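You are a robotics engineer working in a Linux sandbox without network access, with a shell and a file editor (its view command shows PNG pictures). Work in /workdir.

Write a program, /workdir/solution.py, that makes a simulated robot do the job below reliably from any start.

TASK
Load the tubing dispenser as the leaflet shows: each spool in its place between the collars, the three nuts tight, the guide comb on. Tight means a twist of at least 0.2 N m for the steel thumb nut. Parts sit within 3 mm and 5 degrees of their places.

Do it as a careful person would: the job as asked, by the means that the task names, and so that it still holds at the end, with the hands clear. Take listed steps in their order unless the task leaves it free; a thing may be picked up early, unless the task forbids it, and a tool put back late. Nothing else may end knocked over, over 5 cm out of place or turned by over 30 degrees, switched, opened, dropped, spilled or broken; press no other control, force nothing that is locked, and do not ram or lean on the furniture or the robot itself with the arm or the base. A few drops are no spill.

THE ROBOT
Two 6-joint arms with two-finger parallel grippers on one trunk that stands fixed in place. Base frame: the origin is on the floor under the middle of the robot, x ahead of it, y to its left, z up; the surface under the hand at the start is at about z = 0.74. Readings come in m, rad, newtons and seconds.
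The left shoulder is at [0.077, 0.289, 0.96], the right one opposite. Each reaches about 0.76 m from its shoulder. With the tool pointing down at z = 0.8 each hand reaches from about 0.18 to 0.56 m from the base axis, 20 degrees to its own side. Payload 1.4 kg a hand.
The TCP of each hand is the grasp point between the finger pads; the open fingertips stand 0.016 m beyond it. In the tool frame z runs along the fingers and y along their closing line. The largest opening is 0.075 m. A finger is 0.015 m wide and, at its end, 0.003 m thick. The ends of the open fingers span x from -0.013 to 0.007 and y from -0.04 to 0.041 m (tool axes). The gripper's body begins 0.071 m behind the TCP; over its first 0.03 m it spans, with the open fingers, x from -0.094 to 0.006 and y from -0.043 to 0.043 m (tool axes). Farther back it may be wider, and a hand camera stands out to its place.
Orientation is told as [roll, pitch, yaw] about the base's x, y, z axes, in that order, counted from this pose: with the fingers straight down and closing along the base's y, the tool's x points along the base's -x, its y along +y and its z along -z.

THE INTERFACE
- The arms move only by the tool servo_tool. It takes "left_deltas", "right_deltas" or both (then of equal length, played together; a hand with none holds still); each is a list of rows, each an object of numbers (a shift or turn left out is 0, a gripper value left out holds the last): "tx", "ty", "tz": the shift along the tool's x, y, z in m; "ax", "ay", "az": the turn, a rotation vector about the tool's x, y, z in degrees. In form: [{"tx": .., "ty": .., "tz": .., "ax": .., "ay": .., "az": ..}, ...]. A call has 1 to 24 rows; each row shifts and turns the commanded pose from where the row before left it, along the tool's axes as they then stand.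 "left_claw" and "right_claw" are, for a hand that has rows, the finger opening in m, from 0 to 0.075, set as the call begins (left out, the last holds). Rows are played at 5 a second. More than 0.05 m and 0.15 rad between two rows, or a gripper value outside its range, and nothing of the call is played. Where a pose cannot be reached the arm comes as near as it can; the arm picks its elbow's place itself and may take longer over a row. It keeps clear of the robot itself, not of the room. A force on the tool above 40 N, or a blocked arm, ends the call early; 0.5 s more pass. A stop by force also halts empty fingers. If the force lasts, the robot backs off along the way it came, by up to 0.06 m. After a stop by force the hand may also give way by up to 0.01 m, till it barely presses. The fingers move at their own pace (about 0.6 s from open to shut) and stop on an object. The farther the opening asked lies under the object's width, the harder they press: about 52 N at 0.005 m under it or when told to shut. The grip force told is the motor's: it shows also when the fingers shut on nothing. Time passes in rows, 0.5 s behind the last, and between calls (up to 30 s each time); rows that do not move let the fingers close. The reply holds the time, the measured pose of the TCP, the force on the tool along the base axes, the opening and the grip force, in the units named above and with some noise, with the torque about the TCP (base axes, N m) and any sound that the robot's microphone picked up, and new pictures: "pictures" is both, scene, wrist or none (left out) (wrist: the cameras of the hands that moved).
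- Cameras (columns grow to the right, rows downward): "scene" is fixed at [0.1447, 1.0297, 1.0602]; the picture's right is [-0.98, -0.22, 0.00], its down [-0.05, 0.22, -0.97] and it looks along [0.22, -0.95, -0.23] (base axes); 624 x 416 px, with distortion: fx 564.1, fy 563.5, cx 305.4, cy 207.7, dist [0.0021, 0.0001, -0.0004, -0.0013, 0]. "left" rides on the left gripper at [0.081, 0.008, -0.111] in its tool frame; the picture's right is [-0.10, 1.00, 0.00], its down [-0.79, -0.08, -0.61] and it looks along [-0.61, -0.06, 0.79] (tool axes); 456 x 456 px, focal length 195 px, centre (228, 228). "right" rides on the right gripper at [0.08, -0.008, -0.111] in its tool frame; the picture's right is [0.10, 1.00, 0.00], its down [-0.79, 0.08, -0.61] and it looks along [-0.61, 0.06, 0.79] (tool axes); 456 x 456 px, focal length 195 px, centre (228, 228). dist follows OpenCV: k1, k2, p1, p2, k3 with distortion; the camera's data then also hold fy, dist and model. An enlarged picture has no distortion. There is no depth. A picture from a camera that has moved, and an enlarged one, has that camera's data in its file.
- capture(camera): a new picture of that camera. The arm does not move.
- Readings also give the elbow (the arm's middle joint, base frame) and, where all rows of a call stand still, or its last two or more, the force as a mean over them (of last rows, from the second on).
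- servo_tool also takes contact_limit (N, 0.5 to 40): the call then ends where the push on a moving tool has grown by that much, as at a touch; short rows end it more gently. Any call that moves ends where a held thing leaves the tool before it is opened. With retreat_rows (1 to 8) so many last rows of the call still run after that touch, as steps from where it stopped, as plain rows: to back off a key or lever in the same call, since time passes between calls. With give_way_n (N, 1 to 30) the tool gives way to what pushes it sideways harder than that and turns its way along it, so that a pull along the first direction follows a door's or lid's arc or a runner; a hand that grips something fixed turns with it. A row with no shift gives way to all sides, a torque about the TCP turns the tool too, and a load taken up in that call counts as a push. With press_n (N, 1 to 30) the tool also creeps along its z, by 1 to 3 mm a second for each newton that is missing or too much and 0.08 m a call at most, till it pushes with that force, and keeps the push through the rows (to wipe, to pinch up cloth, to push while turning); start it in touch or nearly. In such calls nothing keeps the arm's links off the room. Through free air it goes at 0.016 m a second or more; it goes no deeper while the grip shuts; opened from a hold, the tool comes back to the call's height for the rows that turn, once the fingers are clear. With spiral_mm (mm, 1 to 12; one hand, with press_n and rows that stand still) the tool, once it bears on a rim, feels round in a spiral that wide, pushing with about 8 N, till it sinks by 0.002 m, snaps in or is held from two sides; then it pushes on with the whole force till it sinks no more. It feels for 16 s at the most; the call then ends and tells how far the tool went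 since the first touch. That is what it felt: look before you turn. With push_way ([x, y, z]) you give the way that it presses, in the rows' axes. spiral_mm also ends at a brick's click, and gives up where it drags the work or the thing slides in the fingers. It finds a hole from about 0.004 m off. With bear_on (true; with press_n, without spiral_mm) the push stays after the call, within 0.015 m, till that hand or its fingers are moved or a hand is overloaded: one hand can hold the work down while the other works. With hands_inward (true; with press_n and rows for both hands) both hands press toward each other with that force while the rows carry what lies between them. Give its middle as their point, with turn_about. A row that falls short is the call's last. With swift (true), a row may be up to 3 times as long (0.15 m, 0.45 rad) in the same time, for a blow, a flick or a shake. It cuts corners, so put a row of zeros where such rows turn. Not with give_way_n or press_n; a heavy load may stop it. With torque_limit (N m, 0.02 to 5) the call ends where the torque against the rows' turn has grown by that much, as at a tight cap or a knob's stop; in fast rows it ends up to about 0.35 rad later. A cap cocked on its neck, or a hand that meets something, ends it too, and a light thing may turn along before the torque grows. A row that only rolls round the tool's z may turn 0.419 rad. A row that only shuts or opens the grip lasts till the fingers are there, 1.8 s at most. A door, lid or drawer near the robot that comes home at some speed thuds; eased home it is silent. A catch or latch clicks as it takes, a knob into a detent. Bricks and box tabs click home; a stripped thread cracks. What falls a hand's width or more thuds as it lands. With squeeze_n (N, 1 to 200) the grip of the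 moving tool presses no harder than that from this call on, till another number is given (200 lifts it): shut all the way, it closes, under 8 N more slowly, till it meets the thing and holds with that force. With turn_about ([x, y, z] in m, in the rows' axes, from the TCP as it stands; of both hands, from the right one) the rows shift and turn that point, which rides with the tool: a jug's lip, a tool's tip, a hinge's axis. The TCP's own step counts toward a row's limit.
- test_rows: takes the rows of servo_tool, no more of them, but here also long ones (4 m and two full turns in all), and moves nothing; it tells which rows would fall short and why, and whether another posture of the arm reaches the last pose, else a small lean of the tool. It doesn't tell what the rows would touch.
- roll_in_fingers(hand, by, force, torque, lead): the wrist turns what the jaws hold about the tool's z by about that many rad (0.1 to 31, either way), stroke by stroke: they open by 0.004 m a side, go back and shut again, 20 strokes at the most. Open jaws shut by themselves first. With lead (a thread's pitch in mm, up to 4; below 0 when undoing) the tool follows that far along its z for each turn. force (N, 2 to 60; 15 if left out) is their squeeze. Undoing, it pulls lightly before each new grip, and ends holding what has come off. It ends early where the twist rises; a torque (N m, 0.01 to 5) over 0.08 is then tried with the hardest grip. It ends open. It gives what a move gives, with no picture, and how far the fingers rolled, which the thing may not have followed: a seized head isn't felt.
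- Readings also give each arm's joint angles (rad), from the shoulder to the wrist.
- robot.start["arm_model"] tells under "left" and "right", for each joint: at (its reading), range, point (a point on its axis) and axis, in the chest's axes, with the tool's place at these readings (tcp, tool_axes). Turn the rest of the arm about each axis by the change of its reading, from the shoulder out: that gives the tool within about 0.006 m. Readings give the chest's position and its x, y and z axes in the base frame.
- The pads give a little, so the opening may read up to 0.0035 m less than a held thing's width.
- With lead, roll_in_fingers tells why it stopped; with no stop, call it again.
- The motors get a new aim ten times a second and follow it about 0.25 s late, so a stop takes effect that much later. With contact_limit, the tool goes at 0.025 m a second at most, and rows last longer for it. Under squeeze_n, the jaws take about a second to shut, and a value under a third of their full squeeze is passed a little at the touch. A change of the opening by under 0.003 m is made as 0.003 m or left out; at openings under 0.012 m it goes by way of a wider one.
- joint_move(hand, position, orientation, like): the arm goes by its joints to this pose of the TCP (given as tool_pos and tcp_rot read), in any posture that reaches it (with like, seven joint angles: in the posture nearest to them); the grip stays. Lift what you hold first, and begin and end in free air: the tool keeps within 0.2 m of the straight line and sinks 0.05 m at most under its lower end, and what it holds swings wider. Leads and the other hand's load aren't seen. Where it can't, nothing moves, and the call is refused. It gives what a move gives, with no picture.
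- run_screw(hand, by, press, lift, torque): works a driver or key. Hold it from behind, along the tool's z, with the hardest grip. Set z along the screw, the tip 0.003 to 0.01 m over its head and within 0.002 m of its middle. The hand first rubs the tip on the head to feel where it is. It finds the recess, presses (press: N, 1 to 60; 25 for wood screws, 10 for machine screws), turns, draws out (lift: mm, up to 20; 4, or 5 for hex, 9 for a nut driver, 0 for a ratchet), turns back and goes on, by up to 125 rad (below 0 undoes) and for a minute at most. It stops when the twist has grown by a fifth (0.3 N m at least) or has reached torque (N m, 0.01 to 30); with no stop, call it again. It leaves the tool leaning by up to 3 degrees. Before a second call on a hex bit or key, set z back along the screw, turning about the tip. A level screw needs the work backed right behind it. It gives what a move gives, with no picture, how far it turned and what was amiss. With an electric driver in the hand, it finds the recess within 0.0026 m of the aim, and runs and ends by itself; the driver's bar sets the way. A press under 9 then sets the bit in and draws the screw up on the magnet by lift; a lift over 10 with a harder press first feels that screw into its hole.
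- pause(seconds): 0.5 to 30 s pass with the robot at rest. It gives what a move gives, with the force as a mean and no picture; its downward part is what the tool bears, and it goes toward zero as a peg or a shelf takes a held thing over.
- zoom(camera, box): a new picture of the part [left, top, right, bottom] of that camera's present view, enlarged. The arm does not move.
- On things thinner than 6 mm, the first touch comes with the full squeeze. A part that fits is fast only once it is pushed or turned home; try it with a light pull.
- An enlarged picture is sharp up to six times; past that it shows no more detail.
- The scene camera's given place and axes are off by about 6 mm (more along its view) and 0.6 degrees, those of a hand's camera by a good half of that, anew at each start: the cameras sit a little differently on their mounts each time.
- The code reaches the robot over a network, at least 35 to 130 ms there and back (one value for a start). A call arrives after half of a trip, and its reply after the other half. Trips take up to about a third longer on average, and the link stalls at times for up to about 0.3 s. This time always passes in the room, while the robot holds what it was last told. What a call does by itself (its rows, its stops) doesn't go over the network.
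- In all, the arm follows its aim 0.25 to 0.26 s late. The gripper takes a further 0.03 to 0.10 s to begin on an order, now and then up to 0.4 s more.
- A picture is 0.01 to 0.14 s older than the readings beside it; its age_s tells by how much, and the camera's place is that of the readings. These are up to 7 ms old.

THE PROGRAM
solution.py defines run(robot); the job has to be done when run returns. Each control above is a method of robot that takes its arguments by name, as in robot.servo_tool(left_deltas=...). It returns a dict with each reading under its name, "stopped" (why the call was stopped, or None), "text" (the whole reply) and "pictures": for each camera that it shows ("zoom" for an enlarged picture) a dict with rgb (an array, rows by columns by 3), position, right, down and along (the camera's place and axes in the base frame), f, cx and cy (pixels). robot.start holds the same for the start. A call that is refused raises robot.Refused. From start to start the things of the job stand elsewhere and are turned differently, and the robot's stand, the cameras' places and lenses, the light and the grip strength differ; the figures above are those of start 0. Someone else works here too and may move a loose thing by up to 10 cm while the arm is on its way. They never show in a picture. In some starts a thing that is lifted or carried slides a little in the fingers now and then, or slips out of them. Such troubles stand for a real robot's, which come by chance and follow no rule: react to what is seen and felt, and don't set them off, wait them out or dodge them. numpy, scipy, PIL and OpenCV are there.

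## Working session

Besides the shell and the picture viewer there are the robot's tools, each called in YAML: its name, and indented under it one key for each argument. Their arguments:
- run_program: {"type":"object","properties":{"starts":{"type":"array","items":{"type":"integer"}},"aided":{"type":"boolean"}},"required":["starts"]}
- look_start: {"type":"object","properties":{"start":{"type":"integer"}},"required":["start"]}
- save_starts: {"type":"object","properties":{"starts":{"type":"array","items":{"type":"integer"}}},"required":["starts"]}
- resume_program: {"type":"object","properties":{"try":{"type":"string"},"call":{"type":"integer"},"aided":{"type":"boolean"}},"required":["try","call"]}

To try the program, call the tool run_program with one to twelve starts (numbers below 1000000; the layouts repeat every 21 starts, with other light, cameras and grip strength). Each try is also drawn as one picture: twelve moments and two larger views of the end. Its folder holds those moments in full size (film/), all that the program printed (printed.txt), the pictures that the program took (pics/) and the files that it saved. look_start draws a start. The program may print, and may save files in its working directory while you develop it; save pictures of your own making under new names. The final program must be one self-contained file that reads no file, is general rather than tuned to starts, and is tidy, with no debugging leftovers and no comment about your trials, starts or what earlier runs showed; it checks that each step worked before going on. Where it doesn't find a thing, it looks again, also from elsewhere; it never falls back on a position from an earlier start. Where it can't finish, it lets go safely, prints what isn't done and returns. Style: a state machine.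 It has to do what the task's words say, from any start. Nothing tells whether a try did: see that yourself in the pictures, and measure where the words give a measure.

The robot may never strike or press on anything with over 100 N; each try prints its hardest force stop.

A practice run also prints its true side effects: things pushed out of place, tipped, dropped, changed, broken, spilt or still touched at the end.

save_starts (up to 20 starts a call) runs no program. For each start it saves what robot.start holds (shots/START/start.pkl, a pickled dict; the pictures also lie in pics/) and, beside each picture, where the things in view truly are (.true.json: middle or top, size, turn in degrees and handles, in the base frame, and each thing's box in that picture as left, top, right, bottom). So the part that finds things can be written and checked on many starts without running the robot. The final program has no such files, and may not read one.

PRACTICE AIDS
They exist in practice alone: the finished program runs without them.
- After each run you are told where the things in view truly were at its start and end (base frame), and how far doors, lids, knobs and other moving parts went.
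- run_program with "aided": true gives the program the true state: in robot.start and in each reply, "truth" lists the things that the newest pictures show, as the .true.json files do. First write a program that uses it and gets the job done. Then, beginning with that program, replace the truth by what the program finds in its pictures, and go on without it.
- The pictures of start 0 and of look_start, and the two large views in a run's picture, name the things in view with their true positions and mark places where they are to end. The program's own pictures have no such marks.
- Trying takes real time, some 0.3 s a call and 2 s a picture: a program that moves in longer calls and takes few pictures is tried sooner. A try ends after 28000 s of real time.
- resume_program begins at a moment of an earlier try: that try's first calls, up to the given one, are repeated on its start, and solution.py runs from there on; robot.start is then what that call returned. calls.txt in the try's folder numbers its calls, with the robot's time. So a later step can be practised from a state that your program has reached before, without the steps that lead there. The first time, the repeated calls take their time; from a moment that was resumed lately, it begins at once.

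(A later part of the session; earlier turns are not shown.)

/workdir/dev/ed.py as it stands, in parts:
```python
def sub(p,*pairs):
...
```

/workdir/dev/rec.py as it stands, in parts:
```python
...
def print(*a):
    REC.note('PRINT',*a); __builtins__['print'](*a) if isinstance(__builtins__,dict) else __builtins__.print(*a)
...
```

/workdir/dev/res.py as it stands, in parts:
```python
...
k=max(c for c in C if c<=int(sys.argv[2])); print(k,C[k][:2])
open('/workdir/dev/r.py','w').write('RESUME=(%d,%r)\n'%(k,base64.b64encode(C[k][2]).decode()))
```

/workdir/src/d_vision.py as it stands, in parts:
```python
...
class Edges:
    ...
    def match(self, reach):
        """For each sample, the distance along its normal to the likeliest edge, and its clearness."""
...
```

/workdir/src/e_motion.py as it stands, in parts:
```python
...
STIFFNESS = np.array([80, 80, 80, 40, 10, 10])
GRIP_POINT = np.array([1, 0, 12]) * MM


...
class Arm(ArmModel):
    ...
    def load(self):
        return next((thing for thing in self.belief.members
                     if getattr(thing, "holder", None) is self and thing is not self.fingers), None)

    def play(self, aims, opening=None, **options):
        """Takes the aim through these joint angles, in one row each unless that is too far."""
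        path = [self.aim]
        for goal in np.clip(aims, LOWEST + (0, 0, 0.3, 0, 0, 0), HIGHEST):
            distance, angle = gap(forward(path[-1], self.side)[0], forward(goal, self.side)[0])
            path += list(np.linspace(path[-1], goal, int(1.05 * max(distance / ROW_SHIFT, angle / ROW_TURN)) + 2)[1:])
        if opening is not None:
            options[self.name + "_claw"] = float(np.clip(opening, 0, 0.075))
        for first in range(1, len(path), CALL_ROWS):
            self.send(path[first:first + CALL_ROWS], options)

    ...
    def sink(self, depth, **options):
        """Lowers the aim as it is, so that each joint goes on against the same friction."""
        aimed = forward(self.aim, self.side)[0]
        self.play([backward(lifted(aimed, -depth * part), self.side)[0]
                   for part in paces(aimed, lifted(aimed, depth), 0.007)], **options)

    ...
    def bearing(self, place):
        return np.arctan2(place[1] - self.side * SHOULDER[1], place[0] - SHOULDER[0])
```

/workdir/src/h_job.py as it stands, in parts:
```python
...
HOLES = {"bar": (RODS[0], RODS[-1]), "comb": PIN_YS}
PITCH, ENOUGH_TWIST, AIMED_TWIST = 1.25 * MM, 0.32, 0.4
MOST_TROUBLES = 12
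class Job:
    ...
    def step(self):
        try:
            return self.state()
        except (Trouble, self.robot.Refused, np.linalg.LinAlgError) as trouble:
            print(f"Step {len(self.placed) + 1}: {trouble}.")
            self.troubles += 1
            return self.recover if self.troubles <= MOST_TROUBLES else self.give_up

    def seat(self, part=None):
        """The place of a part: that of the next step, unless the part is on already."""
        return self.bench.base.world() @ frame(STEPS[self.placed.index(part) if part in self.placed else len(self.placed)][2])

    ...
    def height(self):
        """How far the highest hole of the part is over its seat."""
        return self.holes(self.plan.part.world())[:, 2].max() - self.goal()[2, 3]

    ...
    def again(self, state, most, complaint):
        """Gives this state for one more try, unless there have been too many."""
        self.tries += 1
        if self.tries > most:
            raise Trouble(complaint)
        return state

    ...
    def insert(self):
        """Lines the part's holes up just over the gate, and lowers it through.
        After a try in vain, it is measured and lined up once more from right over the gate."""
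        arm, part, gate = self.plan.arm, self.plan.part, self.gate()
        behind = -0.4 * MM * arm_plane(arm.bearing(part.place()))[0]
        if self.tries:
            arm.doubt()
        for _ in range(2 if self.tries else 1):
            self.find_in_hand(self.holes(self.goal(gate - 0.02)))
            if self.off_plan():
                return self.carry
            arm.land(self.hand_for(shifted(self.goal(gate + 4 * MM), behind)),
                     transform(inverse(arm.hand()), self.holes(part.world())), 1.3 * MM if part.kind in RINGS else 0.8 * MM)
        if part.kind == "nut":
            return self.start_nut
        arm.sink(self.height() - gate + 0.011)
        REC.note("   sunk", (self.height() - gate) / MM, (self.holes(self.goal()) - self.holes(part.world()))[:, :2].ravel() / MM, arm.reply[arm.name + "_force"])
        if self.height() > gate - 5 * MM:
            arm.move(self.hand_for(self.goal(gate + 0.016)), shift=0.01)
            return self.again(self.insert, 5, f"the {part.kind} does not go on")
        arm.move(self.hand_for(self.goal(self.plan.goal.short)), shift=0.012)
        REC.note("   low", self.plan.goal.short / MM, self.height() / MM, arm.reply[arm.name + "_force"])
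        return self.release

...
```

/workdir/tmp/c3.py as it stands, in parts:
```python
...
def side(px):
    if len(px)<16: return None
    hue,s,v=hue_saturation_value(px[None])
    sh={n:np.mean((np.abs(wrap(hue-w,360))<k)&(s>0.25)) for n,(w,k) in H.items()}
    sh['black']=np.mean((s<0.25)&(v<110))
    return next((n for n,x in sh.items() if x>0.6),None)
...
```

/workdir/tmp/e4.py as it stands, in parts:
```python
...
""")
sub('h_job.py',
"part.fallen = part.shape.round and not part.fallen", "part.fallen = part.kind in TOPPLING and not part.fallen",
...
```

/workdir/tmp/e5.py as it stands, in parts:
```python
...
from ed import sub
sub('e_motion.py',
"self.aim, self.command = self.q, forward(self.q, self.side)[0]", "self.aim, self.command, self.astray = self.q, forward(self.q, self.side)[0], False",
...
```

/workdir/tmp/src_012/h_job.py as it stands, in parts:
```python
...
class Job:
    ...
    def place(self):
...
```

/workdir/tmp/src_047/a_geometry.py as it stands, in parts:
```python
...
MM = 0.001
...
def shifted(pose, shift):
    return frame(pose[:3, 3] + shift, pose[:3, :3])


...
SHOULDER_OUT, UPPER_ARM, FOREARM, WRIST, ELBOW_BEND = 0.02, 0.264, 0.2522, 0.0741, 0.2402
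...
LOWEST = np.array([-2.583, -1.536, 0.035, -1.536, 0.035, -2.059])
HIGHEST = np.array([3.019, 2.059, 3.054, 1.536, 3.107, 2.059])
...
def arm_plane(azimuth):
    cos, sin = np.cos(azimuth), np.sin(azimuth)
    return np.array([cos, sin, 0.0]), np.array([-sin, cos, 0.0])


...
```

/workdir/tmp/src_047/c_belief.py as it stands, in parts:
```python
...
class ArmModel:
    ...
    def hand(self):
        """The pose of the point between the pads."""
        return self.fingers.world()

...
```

View /workdir/tmp/a.png

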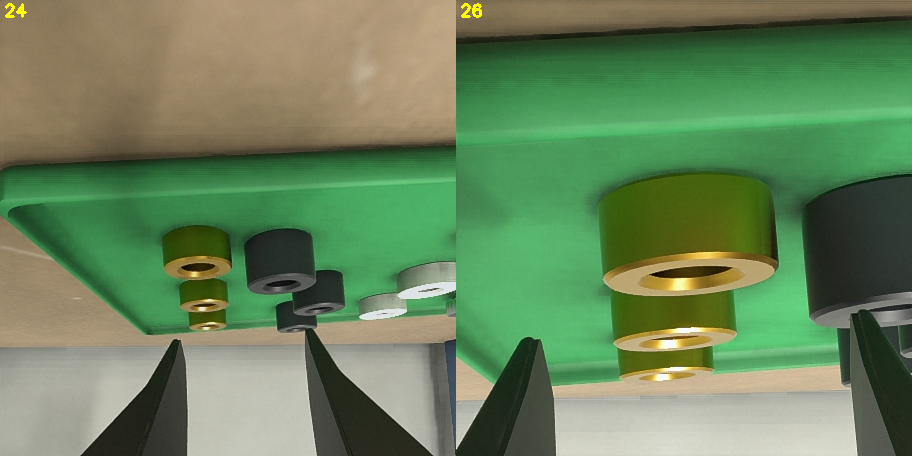

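```bash
cd /workdir; python3 - <<'E'
import sys; sys.path.insert(0,'/workdir/dev')
from ed import sub
sub('e_motion.py',
'''GRIP_POINT = np.array([1, 0, 12]) * MM
''','''LEAST_ELBOW, FOLDING = ELBOW_BEND + 0.095, np.array([0, -0.49, 1, -0.51, 0, 0])
GRIP_POINT = np.array([1, 0, 12]) * MM
''',
'''        """Takes the aim through these joint angles, in one row each unless that is too far."""
        path = [self.aim]
        for goal in np.clip(aims, LOWEST + (0, 0, 0.3, 0, 0, 0), HIGHEST):
''','''        """Takes the aim through these joint angles, in one row each unless that is too far.
        The elbow is kept from getting straight, by folding the arm in a way that hardly moves the hand."""
        path = [self.aim]
        for goal in np.clip([aim + max(LEAST_ELBOW - aim[2], 0) * FOLDING for aim in aims], LOWEST, HIGHEST):
''')
sub('h_job.py',
'''PITCH, ENOUGH_TWIST''','''SEEKING = np.array([(0, 0, 0), (0, 0, 0), (0, 1, 0), (0, -1, 0), (1, 0, 0), (-1, 0, 0)]) * 1.3 * MM
PITCH, ENOUGH_TWIST''',
'''        After a try in vain, it is measured and lined up once more from right over the gate."""
        arm, part, gate = self.plan.arm, self.plan.part, self.gate()
        behind = -0.4 * MM * arm_plane(arm.bearing(part.place()))[0]
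''','''        After a try in vain, it is measured and lined up once more from right over the gate, and pushed harder.
        The long parts hide what they go on, so they are also tried a little to each side."""
        arm, part, gate = self.plan.arm, self.plan.part, self.gate()
        aside = -0.4 * MM * arm_plane(arm.bearing(part.place()))[0]
        if part.kind in HOLES:
            aside += self.seat()[:3, :3] @ SEEKING[self.tries]
''',
'''shifted(self.goal(gate + 4 * MM), behind)''','''shifted(self.goal(gate + 4 * MM), aside)''',
'''        arm.sink(self.height() - gate + 0.011)
''','''        arm.sink(self.height() - gate + 0.011 + 0.003 * min(self.tries, 3))
''',
'''self.again(self.insert, 5, f"the''','''self.again(self.insert, len(SEEKING) - 1, f"the''')
E
cat dev/x2.py; python3 dev/res.py 047_start122 317; cat > dev/x2.py <<'E'
STOP=lambda job: len(job.placed)>=STOP_AT
STOP_AT=16
E
dev/build.sh dev/rec.py dev/x.py dev/r.py dev/x2.py
```

```text
Planner.least_room=LEAST_ROOM
STOP=lambda job: len(job.placed)>=18
317 ('carry', 15)
2301 solution.py
```

resume_program:
  try: "047_start122"
  call: 317
  aided: true

```text
start 122: the program ran to its end; ended at 574 s after 39 calls; force stops 0; side effects: none; picture: runs/048_start122/film.png
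truly, at the start (base frame, m): brass foot collar middle [0.439, -0.273, 0.75], turned -77.0 degrees; brass foot collar middle [0.453, -0.334, 0.75], turned -77.0 degrees; brass foot collar middle [0.467, -0.394, 0.75], turned -77.0 degrees; black tubing spool middle [0.428, 0.374, 0.762], turned -11.0 degrees; red tubing spool middle [0.354, 0.273, 0.762], turned -171.0 degrees; blue tubing spool middle [0.515, 0.387, 0.762], turned 29.0 degrees; black spacer middle [0.5, -0.26, 0.753], turned -77.0 degrees; black spacer middle [0.514, -0.32, 0.753], turned -77.0 degrees; black spacer middle [0.527, -0.381, 0.753], turned -77.0 degrees; yellow tubing spool middle [0.528, 0.3, 0.762], turned -91.0 degrees; green tubing spool middle [0.341, 0.36, 0.762], turned -51.0 degrees; orange tubing spool middle [0.441, 0.287, 0.762], turned -131.0 degrees; white brake collar middle [0.56, -0.246, 0.75], turned -77.0 degrees; white brake collar middle [0.574, -0.307, 0.75], turned -77.0 degrees; white brake collar middle [0.588, -0.367, 0.75], turned -77.0 degrees; top bar middle [0.36, 0.073, 0.746], turned -96.0 degrees
truly, at the end (base frame, m): brass foot collar middle [0.49, 0.108, 0.758], turned -38.0 degrees; brass foot collar middle [0.49, 0.02, 0.758], turned -31.0 degrees; brass foot collar middle [0.49, -0.068, 0.758], turned -41.0 degrees; black tubing spool middle [0.49, 0.108, 0.782], turned -46.0 degrees; red tubing spool middle [0.49, 0.02, 0.782], turned 162.0 degrees; blue tubing spool middle [0.49, -0.068, 0.782], turned -22.0 degrees; black spacer middle [0.49, 0.108, 0.809], turned -39.0 degrees; black spacer middle [0.49, 0.02, 0.809], turned -36.0 degrees; black spacer middle [0.49, -0.068, 0.809], turned -40.0 degrees; yellow tubing spool middle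 [0.49, 0.107, 0.836], turned -115.0 degrees; green tubing spool middle [0.49, 0.02, 0.836], turned -94.0 degrees; orange tubing spool middle [0.49, -0.068, 0.836], turned -169.0 degrees; white brake collar middle [0.491, 0.108, 0.86], turned -40.0 degrees; white brake collar middle [0.49, -0.068, 0.86], turned -48.0 degrees; white brake collar middle [0.49, 0.02, 0.86], turned -33.0 degrees; top bar middle [0.49, 0.019, 0.873], turned -90.0 degrees
placed 16 tight 0 calls 356 real 59 s
```

```bash
cd /workdir; grep -v "fit \|way\|confirm\|slid 1\|== insert" runs/048_start122/notes.txt | cut -c1-130; for s in 115 124 126; do echo "--- $s"; grep -B7 -A5 "PRINT Step 20" runs/047_start$s/notes.txt | grep -v "fit \|way\|slid 1\|confirm" | cut -c1-110; done
```

```text
[317] == carry 15
[321]    land [ 0.4 -0.6  0.8 -0.6] high [-1.9 -1.3]
[323]    land [0.1 0.5 0.4 0.5] high [2.4 2.5]
[325]    land [ 0.5 -0.8  0.3 -0.8] high [2.2 2.4]
[326]    sunk -0.59 [ 0.3 -1.2  0.2 -1.2] [3.8, -1.4, 4.5]
[329]    land [ 1.6 -0.2  1.5 -0.2] high [-0.8 -0.6]
[331]    land [ 1.2 -0.3  1.  -0.3] high [2.7 3. ]
[333]    land [0.1 0.6 0.  0.6] high [-0.1 -0.2]
[335]    land [-1.1 -0.7 -0.8 -0.7] high [-0.6 -0.5]
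[337]    land [1.  0.  1.3 0. ] high [-0.1  0.1]
[339]    land [ 1.2 -0.1  1.1 -0.1] high [0.1 0.6]
[341]    land [-0.  -0.2  0.5 -0.2] high [1.1 1.2]
[342]    sunk 0.09 [ 0.2 -0.5  1.  -0.5] [3.1, -0.1, 4.0]
[345]    land [ 1.2 -0.6  1.3 -0.6] high [-1.  -0.3]
[347]    land [ 0.5 -0.7  0.4 -0.7] high [-0.1  0.6]
[349]    land [ 0.4 -0.4  0.7 -0.4] high [-1.  -1.2]
[351]    land [ 0.3 -0.6  0.5 -0.6] high [2.2 2.4]
[352]    sunk -14.99 [-0.4 -1.1 -0.6 -1.1] [4.4, -2.3, 0.1]
[353]    low 0.00 0.43 [0.2, 1.4, -0.4]
[353] == release 15
[355] == check 15
--- 115
[486]    stroke 0.09 [-0.6 -1.  -3.2]
[488]    stroke 0.05 [ 0.4  0.3 -1. ]
[490]    stroke 0.01 [-0.  -0.  -1.2]
[492]    stroke 0.06 [ 0.2 -0.4 -1.5]
[494]    stroke 0.03 [ 0.3  0.2 -0.8]
[496]    stroke 0.04 [-0.2 -0.5 -0.8]
[498] STOPPED stopped in row 21 (left hand): the held thing left the tool; the commanded pose is now the measu
[498] PRINT Step 20: the left arm was stopped in row 21 (left hand): the held thing left the tool; the command
[498] == recover 19
[500] == search 19
[500] == choose 19
[500] == reach_nut 19
--
[613]    stroke 0.07 [-0.7 -0.6 -2.3]
[615]    stroke 0.07 [ 0.   0.3 -0.9]
[617]    stroke 0.04 [-0.1  0.4 -1.6]
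[619]    stroke 0.09 [-0.1  0.3 -2. ]
[621]    stroke 0.04 [-0.4 -0.3 -0.2]
[623]    stroke 0.17 [ 0.1  1.3 -0.4]
[625]    stroke 0.05 [ -7.5 -14.    3.1]
[625] PRINT Step 20: the fingers did not get the nut.
[625] == recover 19
[627] == search 19
[627] == choose 19
[627] == reach_nut 19
--- 124
[522]    stroke 0.02 [ 0.3 -0.4 -0.5]
[524]    stroke 0.07 [ 0.6  0.6 -0.6]
[526]    stroke 0.05 [ 0.3 -0.1 -0.8]
[528]    stroke 0.06 [ 0.3  0.1 -0.5]
[530]    stroke 0.06 [ 0.8  0.5 -1. ]
[532]    stroke 0.08 [ 0.7  0.6 -0.3]
[534] STOPPED stopped in row 23 (left hand): the held thing left the tool; the commanded pose is now the measu
[534] PRINT Step 20: the left arm was stopped in row 23 (left hand): the held thing left the tool; the command
[534] == recover 19
[536] == search 19
[536] == choose 19
[536] == reach_nut 19
--
[540]    gauge -0.53
[540] == run_down 19
[542]    land [ 2.2 -1.5] high [-3.3]
[544]    land [ 0.6 -0.3] high [0.3]
[545]    stroke 0.10 [ 1.   0.9 -3.1]
[547] STOPPED stopped in row 16 (left hand): the held thing left the tool; the commanded pose is now the measu
[547] PRINT Step 20: the left arm was stopped in row 16 (left hand): the held thing left the tool; the command
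[547] == recover 19
[549] == search 19
[549] == choose 19
[549] == reach_nut 19
--- 126
[588]    stroke 0.09 [-0.3 -0.5 -1.5]
[590]    stroke 0.06 [-0.  -0.1 -1.5]
[592]    stroke 0.02 [ 0.1  0.1 -0.5]
[594]    stroke 0.10 [ 0.4  0.5 -0.5]
[596]    stroke 0.07 [ 0.2  0.9 -0.7]
[598]    stroke 0.11 [0.9 1.7 0.1]
[600] STOPPED stopped in row 23 (left hand): the held thing left the tool; the commanded pose is now the measu
[600] PRINT Step 20: the left arm was stopped in row 23 (left hand): the held thing left the tool; the command
[600] == recover 19
[602] == search 19
[602] == choose 19
[602] == reach_nut 19
```

```bash
cd /workdir; cat > tmp/r6.py <<'E'
import sys,re; sys.path.insert(0,'/workdir/dev')
from lib import *
for d in sorted(glob.glob('runs/'+sys.argv[1])):
    log,_=pickle.load(open(d+'/log.pkl','rb'))
    st=[(int(m.group(1)),m.group(2)) for l in open(d+'/notes.txt') for m in [re.match(r'\[(\d+)\] == (\w+)',l)] if m]
    on=next((c for l in open(d+'/notes.txt') for m in [re.match(r'\[(\d+)\] == next_step 16',l)] if m for c in [int(m.group(1))]),None)
    if on is None: continue
    last=None; out=[]
    for i in range(on,len(log)):
        n,kw,r=log[i]
        if isinstance(r,dict) and r.get('pictures') and r.get('truth'):
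            b=[t for t in r['truth'] if 'bar' in t['name']]
            if b:
                v=np.array([*b[0]['centre'][:2],b[0]['yaw']/1000])*1000
                if last is not None and (np.abs(v-last)>1.5).any() : out.append((li,i,(v-last).round().tolist(),list(dict.fromkeys(s for c,s in st if li<=c<i))))
                if last is None: first=v
                last,li=v,i
    print(d[5:],'total',(last-first).round(),out)
E
python3 tmp/r6.py '04[37]_start*' | cut -c1-420
```

```text
047_start114 total [-1. -1.  0.] []
047_start115 total [ 0.  0. -1.] [(417, 429, [2.0, 0.0, 0.0], ['start_nut', 'release', 'check'])]
047_start116 total [-3.  1.  2.] [(444, 454, [-3.0, 1.0, 2.0], ['start_nut', 'release', 'check'])]
047_start118 total [0. 0. 0.] [(449, 467, [-2.0, 0.0, 0.0], ['start_nut', 'release', 'check'])]
047_start119 total [-8. -2.  0.] [(393, 411, [-5.0, -1.0, 2.0], ['start_nut', 'insert']), (529, 539, [-3.0, -1.0, -2.0], ['start_nut', 'release', 'check'])]
047_start120 total [0. 0. 0.] []
047_start121 total [-3.  0. -1.] [(517, 531, [-2.0, -1.0, -1.0], ['start_nut', 'release', 'check'])]
047_start122 total [-5.  1.  2.] [(489, 505, [-4.0, 1.0, 2.0], ['start_nut', 'release', 'check'])]
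047_start123 total [-1.  1.  0.] []
047_start124 total [-2.  0.  0.] []
047_start126 total [0. 0. 0.] []
```

View /workdir/runs/043_start102/film.png

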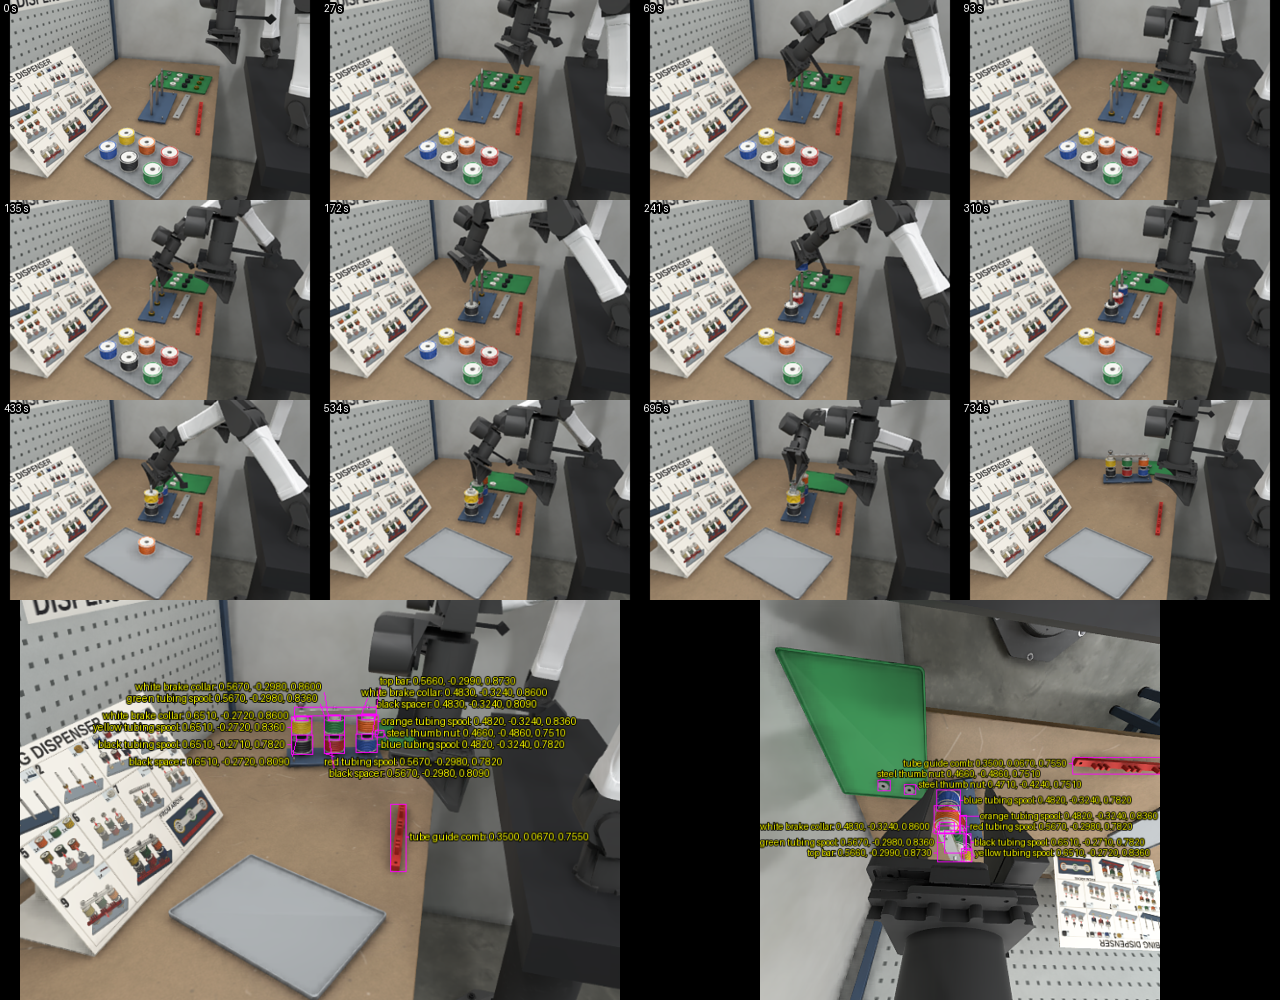

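```bash
cd /workdir; python3 - <<'E'
import sys; sys.path.insert(0,'/workdir/dev')
from ed import sub
sub('h_job.py','''print(f"Step {len(self.placed) + 1}: {trouble}.")''','''print(f"Trouble in {self.state.__name__}, with {len(self.placed)} parts on: {trouble}.")''')
E
python3 dev/final.py; python3 -c "import solution"; grep -n "truth\|REC\b\|open(\|pickle\|#" solution.py | cut -c1-140; cp -r src tmp/src_049; cp solution.py tmp/final_049.py; ls runs | sed 's/.*start//' | sort -n | uniq | tr '\n' ' '; ls shots | sort -n | tr '\n' ' '
```

```text
unused arg outlines eye
unused global _
unused global _
undefined set()
2203 lines; longest 126 ; over 130: []
21:# ---------------------------------------------------------------- frames (4 x 4 matrices)
109:# ---------------------------------------------------------------- kinematics of one arm
180:# ---------------------------------------------------------------- shapes
385:# ---------------------------------------------------------------- what is believed of arms and things
544:# ---------------------------------------------------------------- fitting edges to a picture
759:# ---------------------------------------------------------------- finding things anywhere on the table
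978:# ---------------------------------------------------------------- moving an arm
1175:# ---------------------------------------------------------------- the bench: seeing things and keeping clear of them
1432:# ---------------------------------------------------------------- choosing arm and grasp
1705:# ---------------------------------------------------------------- the state machine
0 1 2 3 4 5 6 7 8 9 10 11 12 13 14 15 16 17 18 19 21 23 28 30 31 36 37 39 43 44 45 46 47 48 50 52 53 54 55 58 63 64 66 68 69 72 75 77 79 80 81 82 86 87 88 90 91 92 94 95 96 97 99 100 101 102 103 105 106 107 108 109 110 111 112 113 114 115 116 117 118 119 120 121 122 123 124 126 0 1 2 3 4 5 6 7 8 9 10 11 12 13 14 15 16 17 18 19 
```

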